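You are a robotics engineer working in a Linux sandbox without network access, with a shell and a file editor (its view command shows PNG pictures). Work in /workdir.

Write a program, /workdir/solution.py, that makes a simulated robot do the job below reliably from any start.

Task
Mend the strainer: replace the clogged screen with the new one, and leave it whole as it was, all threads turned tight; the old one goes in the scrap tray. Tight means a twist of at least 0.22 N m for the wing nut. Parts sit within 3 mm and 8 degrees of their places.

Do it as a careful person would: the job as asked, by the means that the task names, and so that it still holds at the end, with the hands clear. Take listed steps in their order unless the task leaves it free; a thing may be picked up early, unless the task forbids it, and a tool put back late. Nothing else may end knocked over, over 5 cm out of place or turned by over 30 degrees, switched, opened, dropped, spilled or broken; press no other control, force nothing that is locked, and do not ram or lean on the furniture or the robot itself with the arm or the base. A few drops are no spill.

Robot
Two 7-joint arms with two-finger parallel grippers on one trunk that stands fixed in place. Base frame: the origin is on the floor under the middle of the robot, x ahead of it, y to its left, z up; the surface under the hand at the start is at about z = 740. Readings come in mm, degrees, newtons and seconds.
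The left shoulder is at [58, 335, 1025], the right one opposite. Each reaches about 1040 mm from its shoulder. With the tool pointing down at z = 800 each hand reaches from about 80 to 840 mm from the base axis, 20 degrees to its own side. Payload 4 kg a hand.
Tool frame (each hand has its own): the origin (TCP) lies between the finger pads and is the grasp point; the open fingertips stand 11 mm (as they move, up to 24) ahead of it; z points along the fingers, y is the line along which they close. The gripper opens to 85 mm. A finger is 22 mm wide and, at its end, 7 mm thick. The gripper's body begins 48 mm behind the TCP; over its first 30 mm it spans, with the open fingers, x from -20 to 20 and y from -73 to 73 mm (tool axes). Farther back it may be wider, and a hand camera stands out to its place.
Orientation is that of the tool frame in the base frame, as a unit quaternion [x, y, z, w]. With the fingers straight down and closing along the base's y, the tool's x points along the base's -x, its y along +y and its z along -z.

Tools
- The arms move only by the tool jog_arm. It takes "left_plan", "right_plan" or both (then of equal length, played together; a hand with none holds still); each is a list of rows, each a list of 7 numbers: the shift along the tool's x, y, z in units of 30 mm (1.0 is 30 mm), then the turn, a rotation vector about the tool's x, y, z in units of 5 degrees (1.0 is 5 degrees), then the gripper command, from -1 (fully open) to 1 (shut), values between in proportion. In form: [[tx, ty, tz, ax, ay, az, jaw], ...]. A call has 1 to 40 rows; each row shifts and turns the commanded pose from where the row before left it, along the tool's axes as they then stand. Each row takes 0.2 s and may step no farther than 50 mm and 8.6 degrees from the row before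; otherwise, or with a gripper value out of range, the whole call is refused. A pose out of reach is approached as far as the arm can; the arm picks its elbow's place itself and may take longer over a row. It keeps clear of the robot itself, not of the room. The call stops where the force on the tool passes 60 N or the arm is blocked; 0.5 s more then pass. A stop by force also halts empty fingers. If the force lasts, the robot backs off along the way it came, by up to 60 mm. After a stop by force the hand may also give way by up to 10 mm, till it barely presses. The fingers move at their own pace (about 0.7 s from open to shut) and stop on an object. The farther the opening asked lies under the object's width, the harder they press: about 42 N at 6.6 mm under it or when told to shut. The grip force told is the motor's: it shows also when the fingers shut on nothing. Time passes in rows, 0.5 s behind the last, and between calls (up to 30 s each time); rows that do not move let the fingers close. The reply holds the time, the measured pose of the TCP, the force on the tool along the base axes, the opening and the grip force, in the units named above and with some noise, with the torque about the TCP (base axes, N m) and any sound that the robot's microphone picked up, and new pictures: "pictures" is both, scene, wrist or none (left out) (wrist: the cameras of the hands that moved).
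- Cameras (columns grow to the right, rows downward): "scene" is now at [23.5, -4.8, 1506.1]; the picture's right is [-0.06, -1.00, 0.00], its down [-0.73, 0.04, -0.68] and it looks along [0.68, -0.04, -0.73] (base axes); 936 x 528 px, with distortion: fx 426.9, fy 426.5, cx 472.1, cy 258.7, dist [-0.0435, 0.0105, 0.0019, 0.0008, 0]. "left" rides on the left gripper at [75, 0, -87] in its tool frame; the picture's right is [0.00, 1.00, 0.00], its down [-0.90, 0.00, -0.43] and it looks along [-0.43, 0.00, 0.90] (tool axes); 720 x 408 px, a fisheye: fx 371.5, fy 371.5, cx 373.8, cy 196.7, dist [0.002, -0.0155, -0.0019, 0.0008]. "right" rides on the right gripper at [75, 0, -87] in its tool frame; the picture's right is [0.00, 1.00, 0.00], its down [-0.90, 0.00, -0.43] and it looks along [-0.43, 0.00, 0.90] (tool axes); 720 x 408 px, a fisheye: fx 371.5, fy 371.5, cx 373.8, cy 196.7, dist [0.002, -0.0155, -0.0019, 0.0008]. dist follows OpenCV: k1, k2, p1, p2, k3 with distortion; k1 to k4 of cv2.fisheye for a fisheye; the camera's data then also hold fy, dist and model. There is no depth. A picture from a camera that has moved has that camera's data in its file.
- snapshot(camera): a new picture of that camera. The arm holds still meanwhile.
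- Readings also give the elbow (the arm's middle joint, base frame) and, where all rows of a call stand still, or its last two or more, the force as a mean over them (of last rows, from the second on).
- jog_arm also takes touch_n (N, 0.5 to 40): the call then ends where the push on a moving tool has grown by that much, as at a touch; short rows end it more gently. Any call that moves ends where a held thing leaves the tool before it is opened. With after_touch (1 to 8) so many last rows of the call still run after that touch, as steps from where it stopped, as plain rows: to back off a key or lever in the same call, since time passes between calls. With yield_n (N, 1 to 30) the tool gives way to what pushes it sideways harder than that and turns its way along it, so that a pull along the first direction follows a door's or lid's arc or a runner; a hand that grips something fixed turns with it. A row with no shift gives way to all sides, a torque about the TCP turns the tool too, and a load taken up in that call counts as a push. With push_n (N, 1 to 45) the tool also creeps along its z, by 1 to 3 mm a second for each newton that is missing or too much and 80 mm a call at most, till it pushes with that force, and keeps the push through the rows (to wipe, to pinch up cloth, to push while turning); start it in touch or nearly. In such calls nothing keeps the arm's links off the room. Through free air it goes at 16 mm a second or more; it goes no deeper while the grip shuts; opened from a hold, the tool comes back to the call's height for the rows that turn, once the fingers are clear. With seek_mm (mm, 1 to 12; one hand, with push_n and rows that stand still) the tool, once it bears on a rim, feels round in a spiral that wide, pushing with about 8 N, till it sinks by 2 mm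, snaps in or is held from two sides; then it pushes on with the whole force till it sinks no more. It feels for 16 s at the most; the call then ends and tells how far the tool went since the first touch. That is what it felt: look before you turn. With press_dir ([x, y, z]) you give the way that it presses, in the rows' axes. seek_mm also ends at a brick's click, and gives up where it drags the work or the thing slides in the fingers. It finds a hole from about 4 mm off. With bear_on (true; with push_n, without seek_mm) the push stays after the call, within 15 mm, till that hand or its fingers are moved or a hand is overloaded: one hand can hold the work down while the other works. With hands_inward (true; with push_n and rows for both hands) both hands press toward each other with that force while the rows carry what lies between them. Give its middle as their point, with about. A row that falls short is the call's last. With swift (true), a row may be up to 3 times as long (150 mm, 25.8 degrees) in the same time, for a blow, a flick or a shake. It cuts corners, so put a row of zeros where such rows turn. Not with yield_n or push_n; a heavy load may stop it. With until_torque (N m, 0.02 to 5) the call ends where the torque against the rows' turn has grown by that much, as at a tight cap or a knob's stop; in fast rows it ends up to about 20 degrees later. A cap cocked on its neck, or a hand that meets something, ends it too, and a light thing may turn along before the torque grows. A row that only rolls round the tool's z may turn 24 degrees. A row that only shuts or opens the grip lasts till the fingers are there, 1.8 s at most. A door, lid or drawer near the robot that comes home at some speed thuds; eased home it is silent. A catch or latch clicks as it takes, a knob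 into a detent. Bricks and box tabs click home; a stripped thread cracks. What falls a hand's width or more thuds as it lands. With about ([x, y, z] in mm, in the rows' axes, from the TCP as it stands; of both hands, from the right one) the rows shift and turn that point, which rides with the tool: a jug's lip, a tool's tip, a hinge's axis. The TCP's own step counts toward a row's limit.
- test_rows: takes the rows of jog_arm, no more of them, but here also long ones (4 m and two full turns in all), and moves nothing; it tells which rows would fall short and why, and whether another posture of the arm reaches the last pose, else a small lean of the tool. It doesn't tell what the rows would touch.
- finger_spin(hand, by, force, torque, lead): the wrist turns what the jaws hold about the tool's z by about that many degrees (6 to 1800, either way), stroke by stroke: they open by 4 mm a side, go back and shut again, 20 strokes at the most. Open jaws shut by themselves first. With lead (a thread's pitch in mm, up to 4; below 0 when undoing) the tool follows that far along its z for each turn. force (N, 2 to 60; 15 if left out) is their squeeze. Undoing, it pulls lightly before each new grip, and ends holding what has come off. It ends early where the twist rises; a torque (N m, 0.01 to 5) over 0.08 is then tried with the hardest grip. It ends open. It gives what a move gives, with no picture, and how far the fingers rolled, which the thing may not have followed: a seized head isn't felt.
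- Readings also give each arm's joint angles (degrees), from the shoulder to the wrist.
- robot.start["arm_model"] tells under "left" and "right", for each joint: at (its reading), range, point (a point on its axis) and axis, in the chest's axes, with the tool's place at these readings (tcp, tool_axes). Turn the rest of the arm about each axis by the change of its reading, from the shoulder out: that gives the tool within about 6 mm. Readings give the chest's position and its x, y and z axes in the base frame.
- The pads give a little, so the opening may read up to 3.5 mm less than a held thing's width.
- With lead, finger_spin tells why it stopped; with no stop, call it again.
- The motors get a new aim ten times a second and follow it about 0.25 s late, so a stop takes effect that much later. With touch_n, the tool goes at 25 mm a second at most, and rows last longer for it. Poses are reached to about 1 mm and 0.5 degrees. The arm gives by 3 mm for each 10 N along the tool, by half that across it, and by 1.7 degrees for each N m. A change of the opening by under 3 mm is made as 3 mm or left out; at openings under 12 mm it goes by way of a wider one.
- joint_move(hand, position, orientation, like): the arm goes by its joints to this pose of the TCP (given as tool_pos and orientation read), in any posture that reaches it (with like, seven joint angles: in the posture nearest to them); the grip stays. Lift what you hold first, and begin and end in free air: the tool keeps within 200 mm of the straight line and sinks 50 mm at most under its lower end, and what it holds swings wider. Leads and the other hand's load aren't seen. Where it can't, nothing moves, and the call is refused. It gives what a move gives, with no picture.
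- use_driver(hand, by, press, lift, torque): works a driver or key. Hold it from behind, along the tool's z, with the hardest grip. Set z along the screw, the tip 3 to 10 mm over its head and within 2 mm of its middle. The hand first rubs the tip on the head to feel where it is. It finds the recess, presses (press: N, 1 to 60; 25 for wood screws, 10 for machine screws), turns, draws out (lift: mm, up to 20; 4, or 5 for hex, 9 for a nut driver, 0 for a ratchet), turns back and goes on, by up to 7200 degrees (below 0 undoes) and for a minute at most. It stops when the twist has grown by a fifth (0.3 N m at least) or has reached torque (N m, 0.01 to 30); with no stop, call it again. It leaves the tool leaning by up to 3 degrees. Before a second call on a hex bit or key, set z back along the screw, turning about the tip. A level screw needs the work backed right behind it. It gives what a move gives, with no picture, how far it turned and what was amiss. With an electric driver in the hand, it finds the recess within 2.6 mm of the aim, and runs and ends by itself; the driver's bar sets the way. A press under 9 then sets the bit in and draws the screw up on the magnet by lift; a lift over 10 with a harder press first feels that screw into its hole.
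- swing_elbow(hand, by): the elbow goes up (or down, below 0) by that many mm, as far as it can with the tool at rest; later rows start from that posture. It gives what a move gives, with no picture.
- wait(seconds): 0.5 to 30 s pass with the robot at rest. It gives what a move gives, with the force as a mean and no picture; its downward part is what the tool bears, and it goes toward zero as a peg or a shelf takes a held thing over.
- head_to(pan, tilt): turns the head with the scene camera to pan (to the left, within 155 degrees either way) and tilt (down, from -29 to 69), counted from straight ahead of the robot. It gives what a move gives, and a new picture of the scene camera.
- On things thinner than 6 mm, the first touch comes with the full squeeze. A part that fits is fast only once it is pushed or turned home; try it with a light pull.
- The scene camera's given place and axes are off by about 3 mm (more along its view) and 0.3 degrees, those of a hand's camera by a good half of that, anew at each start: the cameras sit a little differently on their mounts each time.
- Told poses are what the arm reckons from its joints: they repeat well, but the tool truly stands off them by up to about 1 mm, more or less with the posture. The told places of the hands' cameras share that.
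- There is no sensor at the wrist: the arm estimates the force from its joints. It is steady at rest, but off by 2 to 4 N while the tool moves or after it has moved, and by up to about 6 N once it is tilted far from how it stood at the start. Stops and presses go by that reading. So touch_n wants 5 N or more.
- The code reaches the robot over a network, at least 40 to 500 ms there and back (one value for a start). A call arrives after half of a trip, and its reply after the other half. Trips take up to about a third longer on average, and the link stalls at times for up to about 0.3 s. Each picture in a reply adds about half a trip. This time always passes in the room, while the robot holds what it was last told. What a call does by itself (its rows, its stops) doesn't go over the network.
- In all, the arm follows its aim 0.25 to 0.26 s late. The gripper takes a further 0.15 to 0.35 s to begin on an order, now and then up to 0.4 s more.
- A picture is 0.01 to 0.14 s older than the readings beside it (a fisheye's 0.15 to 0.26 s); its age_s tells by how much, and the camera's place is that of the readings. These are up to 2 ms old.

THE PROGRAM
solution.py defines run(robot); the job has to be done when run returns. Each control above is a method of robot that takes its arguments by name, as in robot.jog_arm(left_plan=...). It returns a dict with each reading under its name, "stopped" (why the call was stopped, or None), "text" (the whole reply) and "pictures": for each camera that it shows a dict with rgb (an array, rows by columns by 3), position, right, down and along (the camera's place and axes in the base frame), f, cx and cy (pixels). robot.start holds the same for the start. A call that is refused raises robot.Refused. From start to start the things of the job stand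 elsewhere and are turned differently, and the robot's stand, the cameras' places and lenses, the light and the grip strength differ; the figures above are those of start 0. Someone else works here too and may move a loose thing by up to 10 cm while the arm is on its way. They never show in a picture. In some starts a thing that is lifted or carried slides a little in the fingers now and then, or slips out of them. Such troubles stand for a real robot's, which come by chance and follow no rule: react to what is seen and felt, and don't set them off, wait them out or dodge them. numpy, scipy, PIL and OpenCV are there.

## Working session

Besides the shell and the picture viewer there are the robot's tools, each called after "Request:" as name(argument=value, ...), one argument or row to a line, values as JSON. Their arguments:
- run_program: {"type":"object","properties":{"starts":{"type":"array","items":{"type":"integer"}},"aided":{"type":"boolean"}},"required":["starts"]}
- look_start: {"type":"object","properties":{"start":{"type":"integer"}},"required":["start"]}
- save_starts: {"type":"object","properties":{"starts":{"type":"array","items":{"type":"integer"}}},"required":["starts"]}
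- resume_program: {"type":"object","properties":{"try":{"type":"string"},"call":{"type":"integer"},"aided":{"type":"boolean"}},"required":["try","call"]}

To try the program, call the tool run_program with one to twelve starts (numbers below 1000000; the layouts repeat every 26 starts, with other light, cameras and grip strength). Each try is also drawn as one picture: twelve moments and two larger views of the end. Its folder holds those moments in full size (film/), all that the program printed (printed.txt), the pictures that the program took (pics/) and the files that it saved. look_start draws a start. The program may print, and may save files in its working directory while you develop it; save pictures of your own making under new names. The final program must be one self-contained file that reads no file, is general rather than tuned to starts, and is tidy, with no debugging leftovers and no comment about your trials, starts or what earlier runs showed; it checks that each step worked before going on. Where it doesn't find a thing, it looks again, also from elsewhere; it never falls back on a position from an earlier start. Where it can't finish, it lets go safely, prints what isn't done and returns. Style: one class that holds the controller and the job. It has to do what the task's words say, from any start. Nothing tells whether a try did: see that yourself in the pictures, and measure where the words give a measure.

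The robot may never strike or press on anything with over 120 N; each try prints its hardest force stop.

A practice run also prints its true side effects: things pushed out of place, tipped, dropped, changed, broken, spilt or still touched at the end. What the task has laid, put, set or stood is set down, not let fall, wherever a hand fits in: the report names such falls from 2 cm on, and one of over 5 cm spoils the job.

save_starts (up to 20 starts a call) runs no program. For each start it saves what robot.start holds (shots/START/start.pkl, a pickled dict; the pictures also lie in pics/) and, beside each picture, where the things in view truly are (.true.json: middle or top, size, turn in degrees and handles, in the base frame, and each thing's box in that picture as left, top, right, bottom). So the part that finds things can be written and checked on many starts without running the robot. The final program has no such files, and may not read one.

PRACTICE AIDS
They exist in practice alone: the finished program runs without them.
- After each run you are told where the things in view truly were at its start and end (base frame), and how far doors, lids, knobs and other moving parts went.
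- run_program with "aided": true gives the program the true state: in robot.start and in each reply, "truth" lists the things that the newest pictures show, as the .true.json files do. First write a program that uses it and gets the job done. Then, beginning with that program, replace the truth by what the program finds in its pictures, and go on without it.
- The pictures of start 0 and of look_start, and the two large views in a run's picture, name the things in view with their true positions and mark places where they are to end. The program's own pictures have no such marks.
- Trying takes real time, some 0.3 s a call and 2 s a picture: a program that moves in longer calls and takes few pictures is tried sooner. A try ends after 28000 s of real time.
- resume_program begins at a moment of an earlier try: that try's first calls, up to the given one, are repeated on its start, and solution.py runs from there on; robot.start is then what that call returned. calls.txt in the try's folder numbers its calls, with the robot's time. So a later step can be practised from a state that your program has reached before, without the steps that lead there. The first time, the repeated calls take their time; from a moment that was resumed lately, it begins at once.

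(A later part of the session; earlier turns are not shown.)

```bash
cd /workdir; ls; ls dev runs; cat dev/mk.sh; cat dev/vis.py
```

```text
__pycache__
dev
pics
runs
shots
solution.py
start0
v
dev:
base.py
dv.py
e1.py
e10.py
e2.py
e3.py
e4.py
e5.py
e6.py
e7.py
e8.py
e9.py
job.py
mk.sh
mont.py
t_c.py
t_cal.py
t_cal2.py
t_cal3.py
t_n0.py
t_n1.py
t_s.py
t_s2.py
vis.py
wrap.py

runs:
002_start1
004_start0
005_start2
006_start2
007_start2
008_start2
009_start2
010_start2
011_start2
012_start2
013_start5
014_start1
014_start13
014_start15
014_start16
014_start17
014_start19
014_start2
014_start21
014_start25
014_start28
014_start4
014_start7
015_start1
015_start13
015_start15
015_start16
015_start17
015_start2
015_start4
015_start7
016_start0
016_start10
016_start11
016_start18
016_start20
016_start21
016_start22
016_start23
016_start24
016_start3
016_start6
016_start9
017_start18
#!/bin/bash
# mk.sh dev [extra] | mk.sh final
cd /workdir
if [ "$1" = final ]; then cat dev/vis.py dev/job.py > solution.py; else cat dev/vis.py dev/job.py dev/wrap.py $2 > solution.py; fi
python3 -m py_compile solution.py && wc -l solution.py
import itertools
from collections import namedtuple

import cv2
import numpy as np
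from scipy.spatial.transform import Rotation

UP = np.array([0.0, 0.0, 1.0])
TABLE = 740.0

Shape = namedtuple("Shape", "tint height radius solids rims outline_weight")
Sighting = namedtuple("Sighting", "foot axes score")


def turn(degrees):
    """The rotation matrix (or matrices) of a rotation vector in degrees."""
    return Rotation.from_rotvec(np.asarray(degrees, float), degrees=True).as_matrix()


def heading(vector):
    """The direction of a vector seen from above, in degrees."""
    return np.degrees(np.arctan2(vector[1], vector[0]))


def circle(radius, height, x=0.0, y=0.0, count=36):
    """Corners of a level circle, anticlockwise from above."""
    angle = np.arange(count) * 2 * np.pi / count
    return np.column_stack([x + radius * np.cos(angle), y + radius * np.sin(angle), np.full(count, float(height))])


def drum(radius, low, high, x=0.0, y=0.0):
    """Corners of an upright cylinder."""
    return np.vstack([circle(radius, low, x, y), circle(radius, high, x, y)])


def block(xs, ys, zs):
    """Corners of a box."""
    return np.array(list(itertools.product(xs, ys, zs)), float)


def dashes(corners, count):
    """Short strokes, evenly spread along a closed polygon: an array of pairs of points."""
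    loop = np.vstack([corners, corners[:1]])
    run = np.concatenate([[0], np.cumsum(np.linalg.norm(np.diff(loop, axis=0), axis=1))])
    marks = np.linspace(0, run[-1], count, endpoint=False)[:, None] + [0.1, 0.9]
    return np.stack([np.interp(marks, run, loop[:, axis]) for axis in range(3)], -1)


def rim(radius, height, side, weight, x=0.0):
    """A level circle that shows as an edge; side is 1 if it is brighter inside, -1 if darker, 0 if either."""
    return dashes(circle(radius, height, x, count=180), 36), side, weight


WING = [(7, 4), (12.5, 4), (21.7, 12.5), (21.9, 21), (20.5, 23.7), (13.5, 23.7), (12, 22.3), (7, 12)]
STUD_OFFSET = 62.0
SHAPES = {
    "nut": Shape("yellow", 12.0, 23.0,
                 [np.vstack([circle(9.5, 0), circle(9.2, 12)])]
                 + [np.array([(s * r, y, z) for r, z in WING for y in (-2.75, 2.75)]) for s in (1, -1)], [], 1.0),
    "ring": Shape("red", 9.0, 20.0, [drum(19.5, 0, 9)], [rim(13.2, 9, -1, 0.5)], 1.0),
    "new screen": Shape("bright", 87.0, 20.0, [drum(19.4, 0, 74.5), drum(12.4, 74, 86.5)],
                    [rim(10, 87, -1, 2.0), rim(19.4, 74, 0, 0.7)], 1.0),
    "housing": Shape("bright", 110.0, 74.0,
                     [drum(27.1, 86, 107), drum(24, 0, 110), block((-55, 55), (-8, 8), (88, 101))]
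                     + [drum(11.1, 86, 110, x) for x in (STUD_OFFSET, -STUD_OFFSET)],
                     [rim(24.1, 110, 0, 1.0), rim(27.1, 107, 0, 0.7)]
                     + [rim(r, 110, side, weight, x) for x in (STUD_OFFSET, -STUD_OFFSET)
                        for r, side, weight in ((11.1, 1, 0.8), (6.0, 0, 0.3))], 1.0),
    "tray": Shape("yellow", 35.0, 92.0,
                  [np.vstack([drum(10, 0, 35, x, y) for x in (-65, 65) for y in (-45, 45)])], [], 1.0),
}
SHAPES["old screen"] = SHAPES["new screen"]._replace(tint="yellow")


def project(pic, points):
    """Pixels at which a picture shows points of the base frame."""
    local = (points - pic["position"]) @ np.array([pic["right"], pic["down"], pic["along"]]).T
    x, y, z = local[..., 0], local[..., 1], np.maximum(local[..., 2], 1e-3)
    k = pic["dist"]
    if pic["model"] == "fisheye":
        radius = np.hypot(x, y) + 1e-9
        angle = np.arctan2(radius, z)
        a2 = angle * angle
        scale = angle * (1 + a2 * (k[0] + a2 * (k[1] + a2 * (k[2] + a2 * k[3])))) / radius
        u, v = x * scale, y * scale
    else:
        x, y = x / z, y / z
        r2 = np.minimum(x * x + y * y, 3.0)
        scale = 1 + r2 * (k[0] + r2 * (k[1] + r2 * k[4]))
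        u = x * scale + 2 * k[2] * x * y + k[3] * (r2 + 2 * x * x)
        v = y * scale + 2 * k[3] * x * y + k[2] * (r2 + 2 * y * y)
    return np.stack([pic["f"] * u + pic["cx"], pic["fy"] * v + pic["cy"]], -1)


def sample(image, pixels):
    """Values of an image between its pixels; zero outside it."""
    flat = pixels.reshape(-1, 2).astype(np.float32)
    values = cv2.remap(image, np.resize(flat, (len(flat) // 1024 + 1, 1024, 2)), None, cv2.INTER_LINEAR)
    return values.reshape(-1, *image.shape[2:])[:len(flat)].reshape(*pixels.shape[:-1], *image.shape[2:])


def tint(pic, name):
    """How bright, yellow or red each pixel is, with the camera's colour cast taken out."""
    if name not in pic:
        rgb = pic["rgb"].astype(np.float32)
        coarse = cv2.resize(rgb, None, fx=0.125, fy=0.125, interpolation=cv2.INTER_AREA).reshape(-1, 3) + 1
        cast = np.median(coarse / coarse.mean(1, keepdims=True), 0)
        weights = {"bright": (1 / 3, 1 / 3, 1 / 3), "yellow": (0.5, 0.5, -1), "red": (1, -2, 1)}[name]
        pic[name] = rgb @ (np.array(weights) / cast).astype(np.float32)
    return pic[name]


def slopes(pic, name, blur=1.0):
    """The gradient of a tint, scaled so that a faint edge is about 1 at any blur."""
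    if (name, blur) not in pic:
        smooth = cv2.GaussianBlur(tint(pic, name), (0, 0), blur) * ((blur + 0.5) / 48)
        pic[name, blur] = np.dstack([cv2.Sobel(smooth, cv2.CV_32F, 1, 0), cv2.Sobel(smooth, cv2.CV_32F, 0, 1)])
    return pic[name, blur]


def silhouette(pic, solids, foot, axes):
    """Strokes along the outline of convex solids as the picture shows them, in the solids' own frame."""
    pixels = [project(pic, foot + solid @ axes.T).astype(np.float32) for solid in solids]
    hulls = [cv2.convexHull(p, clockwise=True, returnPoints=False)[:, 0] for p in pixels]
    outlines = [p[hull] for p, hull in zip(pixels, hulls)]
    lengths = np.array([cv2.arcLength(outline, True) + 1 for outline in outlines])
    strokes = []
    for index, count in enumerate(np.ceil(120 * lengths / lengths.sum()).astype(int)):
        others = outlines[:index] + outlines[index + 1:]
        own = dashes(solids[index][hulls[index]], count)
        middles = project(pic, foot + own.mean(1) @ axes.T)
        strokes.append(own[[all(cv2.pointPolygonTest(o, tuple(m), True) < -0.3 for o in others) for m in middles]])
    return np.concatenate(strokes)


def edge_match(pic, gradient, strokes, side):
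    """How well strokes lie on edges of that side, up to 1."""
    pixels = project(pic, strokes)
    along = pixels[..., 1, :] - pixels[..., 0, :]
    slope = sample(gradient, pixels.mean(-2))
    length = np.linalg.norm(along, axis=-1) + 1e-9
    inward = (slope[..., 0] * along[..., 1] - slope[..., 1] * along[..., 0]) / length
    across = np.abs(slope[..., 0] * along[..., 0] + slope[..., 1] * along[..., 1]) / length
    return ((side * inward if side else np.abs(inward) - across) / (np.hypot(inward, across) + 1)).mean(-1)


def climb(score, counts, rounds):
    """The best steps along several ways: a grid of so many steps either side, then ever finer ones."""
    best, step = np.zeros(len(counts)), 1.0
    for _ in range(rounds):
        grid = best + step * np.array(list(itertools.product(*[np.arange(-n, n + 1) for n in counts])))
        values = np.concatenate([score(part) for part in np.array_split(grid, len(grid) // 1000 + 1)])
        best, step, counts = grid[np.argmax(values)], step * 0.6, np.minimum(counts, 1)
    return best, float(values.max())


def shifts(reach, step, *directions):
    """Ways for a fit: so far along each direction, in such steps."""
    return [(np.r_[step * np.asarray(d, float), 0, 0, 0], int(np.ceil(reach / step))) for d in directions]


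def spins(reach, step, *directions):
    """Ways for a fit: so many degrees about each direction, in such steps."""
    return [(np.r_[0, 0, 0, step * np.asarray(d, float)], int(np.ceil(reach / step))) for d in directions]


def level(reach, step):
    """Ways for a fit of a part whose height is known."""
    return shifts(reach, step, (1, 0, 0), (0, 1, 0))


def fit(pic, kind, foot, axes, ways, fine=True):
    """Moves a part's model along the given ways till its edges lie on those of the picture."""
    shape = SHAPES[kind]
    steps, counts = np.array([way for way, _ in ways]), np.array([count for _, count in ways])
    pivot = shape.height * UP
    top = foot + axes @ pivot
    blur = max(1.0, round(1.2 * np.linalg.norm(steps[0, :3]) * pic["f"] / np.linalg.norm(top - pic["position"])) / 2)
    for blur, rounds in ((blur, 3), (1.0, 7))[:1 + fine]:
        gradient = slopes(pic, shape.tint, blur)
        cues = [(silhouette(pic, shape.solids, top - axes @ pivot, axes), 1, shape.outline_weight)]
        if axes[:, 2] @ (pic["position"] - top) > 0:
            cues += shape.rims

        def score(grid):
            moves = grid @ steps
            turned = (turn(moves[:, 3:]) @ axes).transpose(0, 2, 1)[:, None]
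            return sum(weight * edge_match(pic, gradient, (strokes - pivot) @ turned + (top + moves[:, :3])[:, None, None], side)
                       for strokes, side, weight in cues) / sum(weight for _, _, weight in cues)

        best, value = climb(score, counts, rounds)
        top, axes = top + (best @ steps)[:3], turn((best @ steps)[3:]) @ axes
        steps, counts = steps / 2, np.minimum(counts, 1)
    return Sighting(top - axes @ pivot, axes, value)


def scan(pic, kind, rests, centre, radius):
    """All that looks like a part within a radius, the likeliest first. A rest is a foot's height and axes."""
    shape = SHAPES[kind]
    tile = 30.0 if kind != "tray" else 60.0
    image = cv2.GaussianBlur(tint(pic, shape.tint), (0, 0), 1.5)
    span = np.arange(-(radius // tile), radius // tile + 1) * tile
    around = block(*[np.linspace(-tile, tile, 11)] * 2, [0])
    found = []
    for height, axes in rests:
        middle = axes[:, 2] * shape.height / 2
        for dx, dy in itertools.product(span, span):
            foot = np.array([centre[0] + dx, centre[1] + dy, height])
            if np.hypot(dx, dy) <= radius and np.ptp(sample(image, project(pic, foot + middle + around))) > 20:
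                found.append(fit(pic, kind, foot, axes, level(tile / 2, tile / 10), fine=False))
    distinct = []
    for rough in sorted(found, key=lambda seen: -seen.score):
        if len(distinct) < 8 and all(np.linalg.norm(rough.foot - other.foot) > 15 for other in distinct):
            distinct.append(rough)
    ways = level(3, 1.5) + spins(16 * (len(rests) > 1), 4, UP)
    return sorted((fit(pic, kind, seen.foot, seen.axes, ways) for seen in distinct), key=lambda seen: -seen.score)


def upright(height, step=180):
    """Rests of a part that stands at a height, turned every so many degrees."""
    return [(height, turn(yaw * UP)) for yaw in range(0, 180, step)]
```

```bash
cd /workdir; cat dev/job.py
```

```text
# The hand. A pose is x, y, z of the TCP, then yaw (never wrapped), pitch and roll in degrees.

DOWN = np.diag([-1.0, 1.0, -1.0])
SIDES = {"left": 1, "right": -1}
YAW_RANGE = {"left": (-5, 305), "right": (-305, 5)}
WING_YAW = {"left": 90.0, "right": -270.0}
FULLY_OPEN = 85.0

Grip = namedtuple("Grip", "height depth open shut width lead")
GRIPS = {
    "nut": Grip(height=7.0, depth=5.0, open=54, shut=0, width=18.5, lead=16),
    "ring": Grip(height=5.5, depth=3.7, open=56, shut=37, width=37, lead=16),
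    "new screen": Grip(height=62.0, depth=14.0, open=60, shut=0, width=38.5, lead=22),
    "old screen": Grip(height=62.0, depth=14.0, open=60, shut=0, width=38.5, lead=22),
    "housing": Grip(height=98.0, depth=20.0, open=85, shut=0, width=53.5, lead=94),
}
SEAT_HEIGHT = {"nut": 162.0, "ring": 127.0, "new screen": 52.0, "old screen": 52.0, "housing": 52.0}
BASE = [block((-58, 58), (-44, 44), (0, 15)), block((-84, 84), (-16, 16), (0, 52)), drum(30, 0, 52), drum(12, 0, 68),
        drum(6, 0, 182, STUD_OFFSET), drum(6, 0, 182, -STUD_OFFSET)]
PITCH = 1.25
THREAD_LENGTH = 8.0
WING_LAG = 15.0
TIGHT_TORQUE = 0.55
CARRY_HEIGHT = TABLE + 120
LIKELY = 0.42
CELL = 2.0
MAP_ORIGIN = np.array([0.0, -900.0])


def kind_of(name):
    return "nut" if name.endswith("nut") else name


def orientation(pose):
    """The tool's axes at a pose (or poses)."""
    yaw, pitch, roll = np.moveaxis(np.asarray(pose, float)[..., 3:], -1, 0)
    return turn(yaw[..., None] * UP) @ turn(np.stack([roll, -pitch, 0 * yaw], -1)) @ DOWN


def as_pose(position, axes, near):
    """The pose with these axes whose yaw is nearest to the given one."""
    swing = Rotation.align_vectors([axes[:, 2]], [-UP])[0]
    yaw = nearest(heading(-swing.inv().apply(axes[:, 0])), near, 360)
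    roll, pitch, _ = turn(-yaw * UP) @ swing.as_rotvec(degrees=True)
    return np.r_[position, yaw, -pitch, roll]


def nearest(angle, near, period):
    """The angle, give or take whole periods, that is nearest to another."""
    return near + (angle - near + period / 2) % period - period / 2


def raised(pose, by):
    return pose + np.r_[0, 0, by, 0, 0, 0]


def at_least(pose, height):
    return raised(pose, max(0.0, height - pose[2]))


def fingertip(opening):
    """How far the fingertips stand ahead of the TCP."""
    return float(np.interp(opening, [0, 19, 39, 54, 70, 85], [24.0, 24.4, 22.7, 20.1, 16.3, 11.1]))


def grip_pose(kind, foot, yaw, tilt):
    """The pose at which the pads meet an upright part at its gripping height."""
    grip = GRIPS[kind]
    pose = np.r_[foot + grip.height * UP, yaw, tilt]
    pose[:3] -= (fingertip(grip.width) - grip.depth) * orientation(pose)[:, 2]
    return pose


def hand_points(opening):
    """Points on the lower side of the fingers, the gripper's body and the camera, in the tool's frame."""
    tip, half = fingertip(opening), opening / 2
    fingers = [block((-wide, 0, wide), side * (half + np.linspace(0, out, 4)), [tip - back])
               for side in (1, -1) for back, wide, out in ((0, 11, 7), (15, 11, 13), (30, 17, 24), (42, 19, 33))]
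    return np.vstack(fingers + [block(np.linspace(-20, 20, 5), np.linspace(-1, 1, 15) * (half + 35), [-48]),
                                circle(34, -78), circle(48, -78),
                                block(np.linspace(45, 100, 7), np.linspace(-54, 54, 12), [-72])])


def pad_strokes():
    """Strokes round the grey side faces of the fully open pads, in the tool's frame."""
    corners = np.array([[[11, y - 2.55, -25.6], [11, y + 2.55, -25.6], [11, y + 2.55, 8.6], [11, y - 2.55, 8.6]]
                        for y in (46.82, -46.82)])
    sides = (np.roll(corners, -1, 1) - corners)[:, :, None, None]
    marks = np.linspace(0.2, 0.8, 8)[:, None, None] + np.array([-0.01, 0.01])[:, None]
    return (corners[:, :, None, None] + sides * marks).reshape(-1, 2, 3)


def cells(points):
    """Where points lie in a map of the table, as column and row."""
    return np.rint((points[..., :2] - MAP_ORIGIN) / CELL).astype(np.int32)


def solids_of(name, part):
    return [part.foot + solid @ part.axes.T for solid in SHAPES[kind_of(name)].solids]


def lowest(heights, points, poses):
    """The least TCP height at which points of the tool's frame clear a height map, for each pose."""
    offsets = points @ orientation(poses).transpose(0, 2, 1)
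    where = np.clip(cells(offsets + poses[:, None, :3]), 0, np.array(heights.shape[::-1]) - 1)
    return (heights[where[..., 1], where[..., 0]] - offsets[..., 2]).max(1)


class StrainerMender:
    """Drives the robot and mends the strainer. A check that fails raises RuntimeError."""

    def __init__(self, robot):
        self.robot = robot
        self.state = dict(robot.start)
        self.aim, self.opening, self.mount = {}, {}, {}
        for hand, side in SIDES.items():
            self.aim[hand] = self.measured(hand, side * (150 - self.state[f"{hand}_joint angles"][6]))
            self.opening[hand] = FULLY_OPEN
            pic, axes = robot.start["pictures"][hand], orientation(self.aim[hand])
            self.mount[hand] = (axes.T @ (pic["position"] - self.aim[hand][:3]),
                                np.array([pic["right"], pic["down"], pic["along"]]) @ axes)
        self.hand = "left"
        self.held = None
        self.parts, self.seats, self.nut_hands = {}, {}, {}
        self.base = None
        self.scene_bias = np.zeros(3)

    # Moving the hand in use

    def measured(self, hand=None, near=None):
        hand = hand or self.hand
        axes = Rotation.from_quat(self.state[f"{hand}_orientation"]).as_matrix()
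        return as_pose(self.state[f"{hand}_tool_pos"], axes, self.aim[hand][3] if near is None else near)

    def width(self):
        return self.state[f"{self.hand}_grip_width"]

    def still(self, count=1):
        return [[0, 0, 0, 0, 0, 0, 1 - 2 * self.opening[self.hand] / FULLY_OPEN]] * count

    def rows_to(self, goal, step=40.0):
        """Rows from the present aim to a pose, which becomes the aim."""
        start, self.aim[self.hand] = self.aim[self.hand], goal
        way = goal - start
        count = int(np.ceil(max(np.linalg.norm(way[:3]) / step, (abs(way[3]) + np.linalg.norm(way[4:])) / 8, 1)))
        poses = np.linspace(start, goal, count + 1)
        axes = orientation(poses)
        return [[*(a.T @ way[:3] / count / 30), *(Rotation.from_matrix(a.T @ b).as_rotvec(degrees=True) / 5), self.still()[0][6]]
                for a, b in zip(axes, axes[1:])]

    def rows_rolling(self, yaw, step=22.5):
        """Rows that roll the tool about its own axis till it has this yaw."""
        start = self.aim[self.hand]
        by = yaw - start[3]
        self.aim[self.hand] = np.r_[start[:3], yaw, turn(-by * UP)[:2, :2] @ start[4:]]
        count = int(np.ceil(abs(by) / step))
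        return [[0, 0, 0, 0, 0, -by / count / 5, self.still()[0][6]] for _ in range(count)]

    def rows_gripping(self, opening):
        self.opening[self.hand] = opening
        return self.still()

    def jog(self, rows, **guard):
        """Plays rows, and tells whether the guard (touch_n or until_torque) ended them."""
        for first in range(0, len(rows), 40):
            plan = [[float(value) for value in row] for row in rows[first:first + 40]]
            reply = self.robot.jog_arm(**{f"{self.hand}_plan": plan}, **guard)
            self.state.update(reply)
            if reply["stopped"] or "out of reach" in reply["text"]:
                self.aim[self.hand] = self.measured(near=self.yaw_by_wrist())
                reason = reply["stopped"] or "a pose was out of reach"
                if guard and "asked" in reason:
                    return True
                raise RuntimeError(reason)
        return False

    def yaw_by_wrist(self):
        """The yaw as the joints tell it, well enough to count whole turns."""
        return SIDES[self.hand] * (150 - self.state[f"{self.hand}_joint angles"][6])

    def settle(self, goal, step=40.0, **guard):
        """Goes to a pose in free air and corrects till the readings agree with it."""
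        for _ in range(3):
            self.aim[self.hand] = self.measured()
            if self.jog(self.rows_to(goal, step) + self.still(), **guard):
                return True
            miss = self.measured() - goal
            if np.linalg.norm(miss[:3]) < 0.4 and np.abs(miss[3:]).max() < 0.4:
                break
        return False

    def reach_left(self, hand, poses):
        """How many mm the arm could still stretch at each pose."""
        model = self.robot.start["arm_model"][hand]
        joints = np.array(model["point"])
        shoulder = np.r_[joints[0, :2], joints[1, 2]] + self.robot.start["chest position"]
        length = np.linalg.norm(joints[3] - joints[1]) + np.linalg.norm(joints[5] - joints[3])
        wrists = poses[..., :3] - np.linalg.norm(model["tcp"] - joints[5]) * orientation(poses)[..., 2]
        return length - np.linalg.norm(wrists - shoulder, axis=-1)

    def height_map(self, margin, without=()):
        """How high the known things stand over each cell of the table, widened by a margin."""
        solids = [self.base.foot + solid @ self.base.axes.T for solid in BASE] if self.base else []
        solids += [s for name, part in self.parts.items() if name not in without for s in solids_of(name, part)]
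        heights = np.full((900, 600), TABLE, np.float32)
        for solid in sorted(solids, key=lambda s: s[:, 2].max()):
            cv2.fillConvexPoly(heights, cv2.convexHull(cells(solid)), float(solid[:, 2].max()))
        size = 2 * int(margin / CELL) + 1
        return cv2.dilate(heights, cv2.getStructuringElement(cv2.MORPH_ELLIPSE, (size, size)))

    def travel(self, goal):
        """Goes to a pose by the lowest way that keeps the hand and its load clear of everything."""
        start = self.aim[self.hand] = self.measured()
        points = hand_points(self.opening[self.hand])
        if self.held:
            points = np.vstack([points] + solids_of(*self.held))
        heights = np.maximum(self.height_map(10, self.held[:1] if self.held else ()) + 8, CARRY_HEIGHT)
        near_start, near_goal = (np.r_[min(pose[0], 520), pose[1:]] for pose in (start, goal))
        routes = []
        for stops in ([], [near_goal], [near_start], [near_start, near_goal]):
            route = [start]
            for begin, end in zip([start] + stops, stops + [goal]):
                height = lowest(heights, points, np.linspace(begin, end, 60)).max()
                route += [at_least(begin, height), at_least(end, height)]
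            route.append(goal)
            spare = self.reach_left(self.hand, np.linspace(route[:-1], route[1:], 12).reshape(-1, 6)).min()
            routes.append((100 * max(0, 3 - spare) + 15 * len(stops) + max(pose[2] for pose in route[1:]), route))
        route = min(routes, key=lambda entry: entry[0])[1]
        rows = []
        for pose in route[1:]:
            if np.abs(pose - self.aim[self.hand]).max() > 0.01:
                rows += self.rows_to(pose, 25.0 if self.held else 40.0) + self.still()
        self.jog(rows)
        self.settle(goal)

    def park(self):
        self.travel(np.r_[300, 430 * SIDES[self.hand], 1080, self.aim[self.hand][3], 0, 0])

    def use(self, hand):
        if hand != self.hand:
            self.park()
            self.hand = hand

    # Seeing

    def look(self):
        """A picture from the hand in use, placed by the tool's readings and the calibrated mount."""
        pic = dict(self.robot.snapshot(camera=self.hand)["pictures"][self.hand])
        pose = self.measured()
        place, axes = self.mount[self.hand]
        pic["position"] = pose[:3] + orientation(pose) @ place
        pic["right"], pic["down"], pic["along"] = axes @ orientation(pose).T
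        return pic

    def overview(self):
        pic = dict(self.robot.snapshot(camera="scene")["pictures"]["scene"])
        pic["position"] = pic["position"] + self.scene_bias
        return pic

    def calibrate(self):
        """Finds where the hand's camera really sits from how it sees the pads."""
        self.jog(self.rows_gripping(FULLY_OPEN))
        for x, y, pitch in ((400, 300, -15), (380, 200, -20), (450, 350, 0)):
            self.travel(np.r_[x, y * SIDES[self.hand], 1000, 0, pitch, 0])
            pic, pose = self.look(), self.measured()
            shift, score = climb(lambda grid: edge_match(
                pic, slopes(pic, "bright"), pose[:3] + (pad_strokes() - 0.6 * grid[:, None, None]) @ orientation(pose).T, 1),
                (9, 8, 11), 9)
            if score > 0.6:
                place, axes = self.mount[self.hand]
                self.mount[self.hand] = (place + 0.6 * shift, axes)
                return
        raise RuntimeError(f"the {self.hand} camera could not be calibrated")

    def views(self, around):
        """Pictures of the table, one after another: from the head, then from the hands at several places."""
        self.park()
        yield self.overview()
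        for dx, dy in ((-130, 0), (-60, 170), (-60, -170), (-260, 150), (-260, -150), (-30, 60), (-30, -60)):
            x, y = min(around[0] + dx, 620), around[1] + dy
            self.use("left" if y > 0 else "right")
            self.travel(np.r_[x, y, 1040, 0, 10 if x > 540 else 0, 0])
            yield self.look()

    def sight(self, pic, name, reach, spin=0):
        """Fits a part near where it is thought to be, and notes what is found."""
        part = self.parts[name]
        seen = fit(pic, kind_of(name), part.foot, part.axes, level(reach, min(2.0, reach / 4)) + spins(spin, 4, UP))
        if seen.score < LIKELY:
            return None
        self.parts[name] = seen
        return seen

    def find_strainer(self):
        """Finds two nuts a stud spacing apart with the housing between them, then measures each from near."""
        for pic in self.views((650, 50)):
            nuts = scan(pic, "nut", upright(TABLE + SEAT_HEIGHT["nut"], 30), (600, 50), 450)
            pairs = []
            for pair in itertools.combinations(nuts, 2):
                left, right = sorted(pair, key=lambda nut: -nut.foot[1])
                if abs(np.linalg.norm(left.foot - right.foot) - 2 * STUD_OFFSET) < 7:
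                    foot = np.r_[(left.foot + right.foot)[:2] / 2, TABLE + SEAT_HEIGHT["housing"]]
                    housing = fit(pic, "housing", foot, turn(heading(left.foot - right.foot) * UP), level(4, 2))
                    pairs.append((left.score + right.score + 2 * housing.score, left, right))
            if pairs:
                _, left, right = max(pairs, key=lambda entry: entry[0])
                self.note_strainer(left, right)
                if all(self.measure_nut(name) for name in ("right nut", "left nut")):
                    self.note_strainer(self.parts["left nut"], self.parts["right nut"])
                    if pic["model"] != "fisheye":
                        self.scene_bias = np.r_[(self.base.foot - (left.foot + right.foot) / 2)[:2], 0]
                    return
< truncated lines 315-380 >
..., np.array([self.hover(kind, pose) for pose in poses]))
        points = hand_points(GRIPS[kind].open)
        tight, roomy = (lowest(heights, points, poses) > poses[:, 2] + 1 for heights in maps)
        return yaws, 1000 * tight + 60 * roomy + 1000 * (spare < 5) + np.maximum(0, 30 - spare)

    def hover(self, kind, pose):
        """The pose over a grip from which the hand looks at the part, and to which it lifts it."""
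        return at_least(raised(pose, GRIPS[kind].lead + 20), CARRY_HEIGHT + fingertip(0) + GRIPS[kind].height - GRIPS[kind].depth)

    def choose_grip(self, name, goal):
        """The hand, its tilt and its yaws at both ends that suit carrying a part to a goal."""
        kind = kind_of(name)
        places = (self.parts[name], goal)
        without = [name, "tray"] if kind == "old screen" else [name]
        maps = [self.height_map(margin, without) for margin in (4, 14)]
        if kind == "nut":
            hand = self.nut_hands[name]
            self.use(hand)
            ways = [(hand, self.stud_pose(name, WING_YAW[hand] + WING_LAG)[4:])]
        else:
            pitches = {"housing": (-20, -25), "ring": (0, -5, -10)}.get(kind, (0, -10, -20, -30))
            ways = [(hand, (pitch, 0)) for hand in SIDES for pitch in pitches]
        choices = []
        for hand, tilt in ways:
            (begins, first), (ends, second) = (self.grip_options(name, hand, tilt, place, maps) for place in places)
            if kind == "nut":
                ends, second = np.array([WING_YAW[hand] + WING_LAG]), np.zeros(1)
            cost = (first[:, None] + second + 0.1 * np.abs(begins[:, None] - ends) + 0.02 * np.abs(begins[:, None])
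                    + 0.5 * abs(tilt[0]) + 5 * (hand != self.hand))
            i, j = np.unravel_index(np.argmin(cost), cost.shape)
            choices.append((cost[i, j], hand, tilt, begins[i], ends[j]))
        cost, *choice = min(choices, key=lambda entry: entry[0])
        if cost >= 1000:
            raise RuntimeError(f"no grip reaches the {name}")
        return choice

    def pick(self, name, goal):
        """Takes a part and lifts it; gives the yaw at which to set it down."""
        kind, grip = kind_of(name), GRIPS[kind_of(name)]
        spin = 12 * (kind in ("nut", "housing"))
        hand, tilt, yaw, final_yaw = self.choose_grip(name, goal)
        self.use(hand)
        self.jog(self.rows_gripping(grip.open))
        offset = yaw - heading(self.parts[name].axes[:, 0])

        def pose():
            part = self.parts[name]
            return grip_pose(kind, part.foot, nearest(heading(part.axes[:, 0]) + offset, yaw, 360), tilt)

        self.travel(self.hover(kind, pose()))
        if not self.sight(self.look(), name, 20, spin):
            self.search(name)
            raise RuntimeError(f"the {name} was not where it had been")
        self.settle(np.r_[pose()[:2], self.aim[hand][2], pose()[3:]])
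        if self.settle(pose(), 5, touch_n=8) or not self.sight(self.look(), name, 4, spin):
            raise RuntimeError(f"the fingers did not get round the {name}")
        self.settle(pose())
        self.jog(self.rows_gripping(grip.shut) + self.still())
        self.note_held(name, self.parts[name])
        self.lift(kind)
        return final_yaw

    def note_held(self, name, part):
        pose = self.measured()
        axes = orientation(pose)
        self.held = name, Sighting(axes.T @ (part.foot - pose[:3]), axes.T @ part.axes, part.score)

    def held_part(self):
        """Where the part in the hand is, by the tool's readings."""
        pose, part = self.measured(), self.held[1]
        return Sighting(pose[:3] + orientation(pose) @ part.foot, orientation(pose) @ part.axes, part.score)

    def lift(self, kind):
        self.check_held()
        self.jog(self.rows_to(raised(self.aim[self.hand], GRIPS[kind].lead), 5))
        self.check_held()

    def check_held(self):
        if abs(self.width() - GRIPS[kind_of(self.held[0])].width) > 3.5:
            raise RuntimeError(f"the {self.held[0]} is not in the fingers")

    def measure_held(self, pic):
        """Sees how the part sits in the fingers now."""
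        self.check_held()
        name, part = self.held[0], self.held_part()
        kind = kind_of(name)
        closing = orientation(self.measured())[:, 1]
        ray = part.foot + SHAPES[kind].height * part.axes[:, 2] - pic["position"]
        ray /= np.linalg.norm(ray)
        across = np.cross(ray, closing)
        seen = fit(pic, kind, part.foot, part.axes, shifts(7, 0.7, across) + shifts(1, 1, closing) + shifts(6, 2, ray)
                   + spins(6, 2, closing) + spins(6 * (kind in ("nut", "housing")), 2, part.axes[:, 2]))
        if seen.score < LIKELY - 0.1:
            raise RuntimeError(f"the {name} is not seen in the fingers")
        self.note_held(name, seen)

    def placing_pose(self, goal, square):
        """The pose that stands the held part upright on a goal; if square, also turned as the goal is."""
        pose, part = self.measured(), self.held_part()
        change = Rotation.align_vectors([UP], [part.axes[:, 2]])[0].as_matrix()
        if square:
            change = turn(nearest(heading(goal.axes[:, 0]) - heading(part.axes[:, 0]), 0, 180) * UP) @ change
        return as_pose(goal.foot - change @ (part.foot - pose[:3]), change @ orientation(pose), pose[3])

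    def put(self, goal, yaw):
        """Carries the held part to a goal, lowers it till it rests there, lets go and looks at it."""
        name = self.held[0]
        kind, grip = kind_of(name), GRIPS[kind_of(name)]
        seated = goal.foot[2] > TABLE + 20
        pose = np.r_[self.aim[self.hand][:3], yaw, self.aim[self.hand][4:]]
        pose[:3] = goal.foot - orientation(pose) @ self.held[1].foot
        self.travel(self.hover(kind, pose) if kind != "nut" or not seated else raised(pose, grip.lead + 8))
        for nudge in ((0, 0), (0, 0), (1.5, 0), (-1.5, 0), (0, 1.5), (0, -1.5)):
            pic = self.look()
            self.measure_held(pic)
            goal = self.refined(pic, name, goal) if seated else goal
            pose = self.placing_pose(goal, kind == "housing") + np.r_[nudge, 0, 0, 0, 0]
            hover = np.r_[pose[:2], self.aim[self.hand][2], pose[3:]]
            self.settle(hover)
            if self.lower(kind, pose, grip.lead if seated else 8):
                break
            self.jog(self.rows_to(hover, 5) + self.still())
        else:
            raise RuntimeError(f"the {name} does not go down to its place")
        self.parts[name] = self.held_part()._replace(foot=np.r_[self.held_part().foot[:2], goal.foot[2]])
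        self.parts[name] = self.parts[name]._replace(axes=turn(heading(self.parts[name].axes[:, 0]) * UP))
        self.jog(self.rows_gripping(grip.open))
        self.held = None
        self.jog(self.rows_to(raised(self.aim[self.hand], 30), 10) + self.still())
        if not self.sight(self.look(), name, 4, 8 * (kind in ("nut", "housing"))) and kind != "old screen":
            raise RuntimeError(f"the {name} is not seen where it was set down")

    def refined(self, pic, name, goal):
        """The ring's seat is the screen's neck, which has some play."""
        if name == "ring" and self.sight(pic, "new screen", 4):
            return goal._replace(foot=np.r_[self.parts["new screen"].foot[:2], goal.foot[2]])
        return goal

    def lower(self, kind, pose, lead):
        """Lowers the held part by touch, and tells whether it got down to the pose."""
        touch = 8 if kind == "housing" else 5
        stages = [lead] + [48] * (lead > 48)
        touched = any(self.settle(raised(pose, above), 5, touch_n=touch) for above in stages)
        if not touched:
            self.jog(self.rows_to(raised(pose, -0.5 if kind == "ring" else -6), 2) + self.still(), touch_n=touch)
        return self.measured()[2] < pose[2] + 3

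    def move(self, name, goal=None):
        """Takes a part to a goal, or to a free spot."""
        for attempt in range(5):
            try:
                place = goal() if goal else self.free_spot(name)
                self.put(place, self.pick(name, place))
                return
            except RuntimeError as trouble:
                print(f"{name}: {trouble}")
                self.let_go()
        raise RuntimeError(f"the {name} could not be moved")

    def let_go(self):
        """Leaves the hand empty and clear, setting down what it still holds."""
        if self.held:
            name = self.held[0]
            try:
                self.check_held()
                self.put(self.free_spot(name), self.aim[self.hand][3])
                return
            except RuntimeError:
                self.held = None
        self.jog(self.rows_gripping(max(self.opening[self.hand], 60)))

    # The wing nuts

    def stud_pose(self, name, yaw, foot=None):
        """The grip on a nut that is on its stud, with the lean that this stud needs."""
        seat = self.seats[name].foot
        tilt = self.leaned(np.r_[seat, yaw, 0, 0], seat[2] + 60)[4:]
        return grip_pose("nut", seat if foot is None else foot, yaw, tilt)

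    def unscrew(self, name):
        """Turns a nut up by half turns till a light pull lifts it, and lays it on the table."""
        self.use(self.nut_hands[name])
        home = WING_YAW[self.hand]
        grip = GRIPS["nut"]
        self.jog(self.rows_gripping(grip.open))
        self.travel(raised(self.stud_pose(name, home + WING_LAG), 32))
        self.settle(self.stud_pose(name, home + WING_LAG), 5, touch_n=8)
        for _ in range(24):
            nut = self.sight(self.look(), name, 2, 48)
            if not nut:
                raise RuntimeError(f"the {name} is not seen on its stud")
            self.seats[name] = self.seats[name]._replace(foot=np.r_[nut.foot[:2], self.seats[name].foot[2]])
            wings = nearest(heading(nut.axes[:, 0]), home, 180)
            pose = self.stud_pose(name, wings + WING_LAG, nut.foot)
            self.settle(pose)
            self.jog(self.rows_gripping(grip.shut) + self.rows_rolling(home + 180 + WING_LAG) + self.still())
            before, stroke_end = self.measured(), self.aim[self.hand]
            rise = min(PITCH * (home + 180 - wings) / 360, self.seats[name].foot[2] + THREAD_LENGTH - nut.foot[2])
            self.parts[name] = Sighting(nut.foot + rise * UP, turn(home * UP), nut.score)
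            self.note_held(name, self.parts[name])
            self.jog(self.rows_to(raised(stroke_end, 4)) + self.still())
            if self.measured()[2] - before[2] > 2.2:
                self.lift("nut")
                self.put(self.free_spot(name), self.aim[self.hand][3] - 180)
                return
            self.held = None
            self.jog(self.rows_to(stroke_end) + self.still() + self.rows_gripping(grip.open)
                     + self.rows_rolling(home + WING_LAG) + self.still())
        raise RuntimeError(f"the {name} does not come off")

    def read_nut(self, name):
        """Sees how high a nut is on its stud and how its wings stand."""
        nut = self.parts[name]
        seen = fit(self.look(), "nut", np.r_[self.seats[name].foot[:2], nut.foot[2]], nut.axes,
                   shifts(3, 0.75, UP) + spins(90, 5, UP) + level(0, 1))
        if seen.score < LIKELY - 0.1:
            raise RuntimeError(f"the {name} is not seen on its stud")
        self.parts[name] = seen
        return seen

    def tighten(self, name):
        """Turns a nut down by half turns till it is seated and its wings push back."""
        self.use(self.nut_hands[name])
        home = WING_YAW[self.hand]
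        grip = GRIPS["nut"]
        self.jog(self.rows_gripping(grip.open))
        pose = self.stud_pose(name, home - WING_LAG, self.parts[name].foot)
        self.travel(at_least(pose, self.seats[name].foot[2] + 58))
        self.settle(pose, 5, touch_n=8)
        nut = self.read_nut(name)
        for _ in range(24):
            wings = nearest(heading(nut.axes[:, 0]), home + 160, 180)
            left = nut.foot[2] - self.seats[name].foot[2]
            self.jog(self.rows_rolling(wings - WING_LAG))
            self.settle(self.stud_pose(name, wings - WING_LAG, nut.foot))
            self.jog(self.rows_gripping(grip.shut) + self.rows_to(raised(self.aim[self.hand], -1.2 * (left > 2)))
                     + self.rows_rolling(wings - WING_LAG - 8))
            stopped = self.jog(self.rows_rolling(home - WING_LAG, 22.5 if left > 2.5 else 8), until_torque=TIGHT_TORQUE)
            stop_yaw = self.measured()[3]
            self.jog(self.rows_gripping(grip.open) + self.rows_rolling(home - WING_LAG) + self.still())
            nut = self.read_nut(name)
            lag = nearest(heading(nut.axes[:, 0]) - stop_yaw, 20, 180)
            if stopped and lag > 22 and nut.foot[2] < self.seats[name].foot[2] + 2:
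                return
        raise RuntimeError(f"the {name} does not turn tight")

    # The job

    def prepare(self):
        for hand in ("right", "left"):
            self.hand = hand
            self.calibrate()
            self.park()
        self.state.update(self.robot.head_to(pan=3, tilt=52))
        self.find_strainer()
        self.search("tray")
        self.search("new screen")

    def tray_spot(self):
        return self.parts["tray"]._replace(foot=self.parts["tray"].foot + 4 * UP)

    def nut_seat(self, name):
        return self.seats[name]._replace(foot=self.seats[name].foot + THREAD_LENGTH * UP)

    def mend(self):
        steps = [
            ("find the parts", self.prepare),
            ("take off the left nut", lambda: self.unscrew("left nut")),
            ("take off the right nut", lambda: self.unscrew("right nut")),
            ("take off the housing", lambda: self.move("housing")),
            ("take off the ring", lambda: self.move("ring")),
            ("put the old screen in the tray", lambda: self.move("old screen", self.tray_spot)),
            ("fit the new screen", lambda: self.move("new screen", lambda: self.seats["new screen"])),
            ("fit the ring", lambda: self.move("ring", lambda: self.seats["ring"])),
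            ("fit the housing", lambda: self.move("housing", lambda: self.seats["housing"])),
            ("start the left nut", lambda: self.move("left nut", lambda: self.nut_seat("left nut"))),
            ("tighten the left nut", lambda: self.tighten("left nut")),
            ("start the right nut", lambda: self.move("right nut", lambda: self.nut_seat("right nut"))),
            ("tighten the right nut", lambda: self.tighten("right nut")),
            ("check the left nut", lambda: self.tighten("left nut")),
        ]
        for index, (_, step) in enumerate(steps):
            try:
                step()
            except (RuntimeError, self.robot.Refused) as trouble:
                print(f"Stopped: {trouble}. Not done: {'; '.join(words for words, _ in steps[index:])}.")
                self.let_go()
                break
        self.park()


def run(robot):
    StrainerMender(robot).mend()
```

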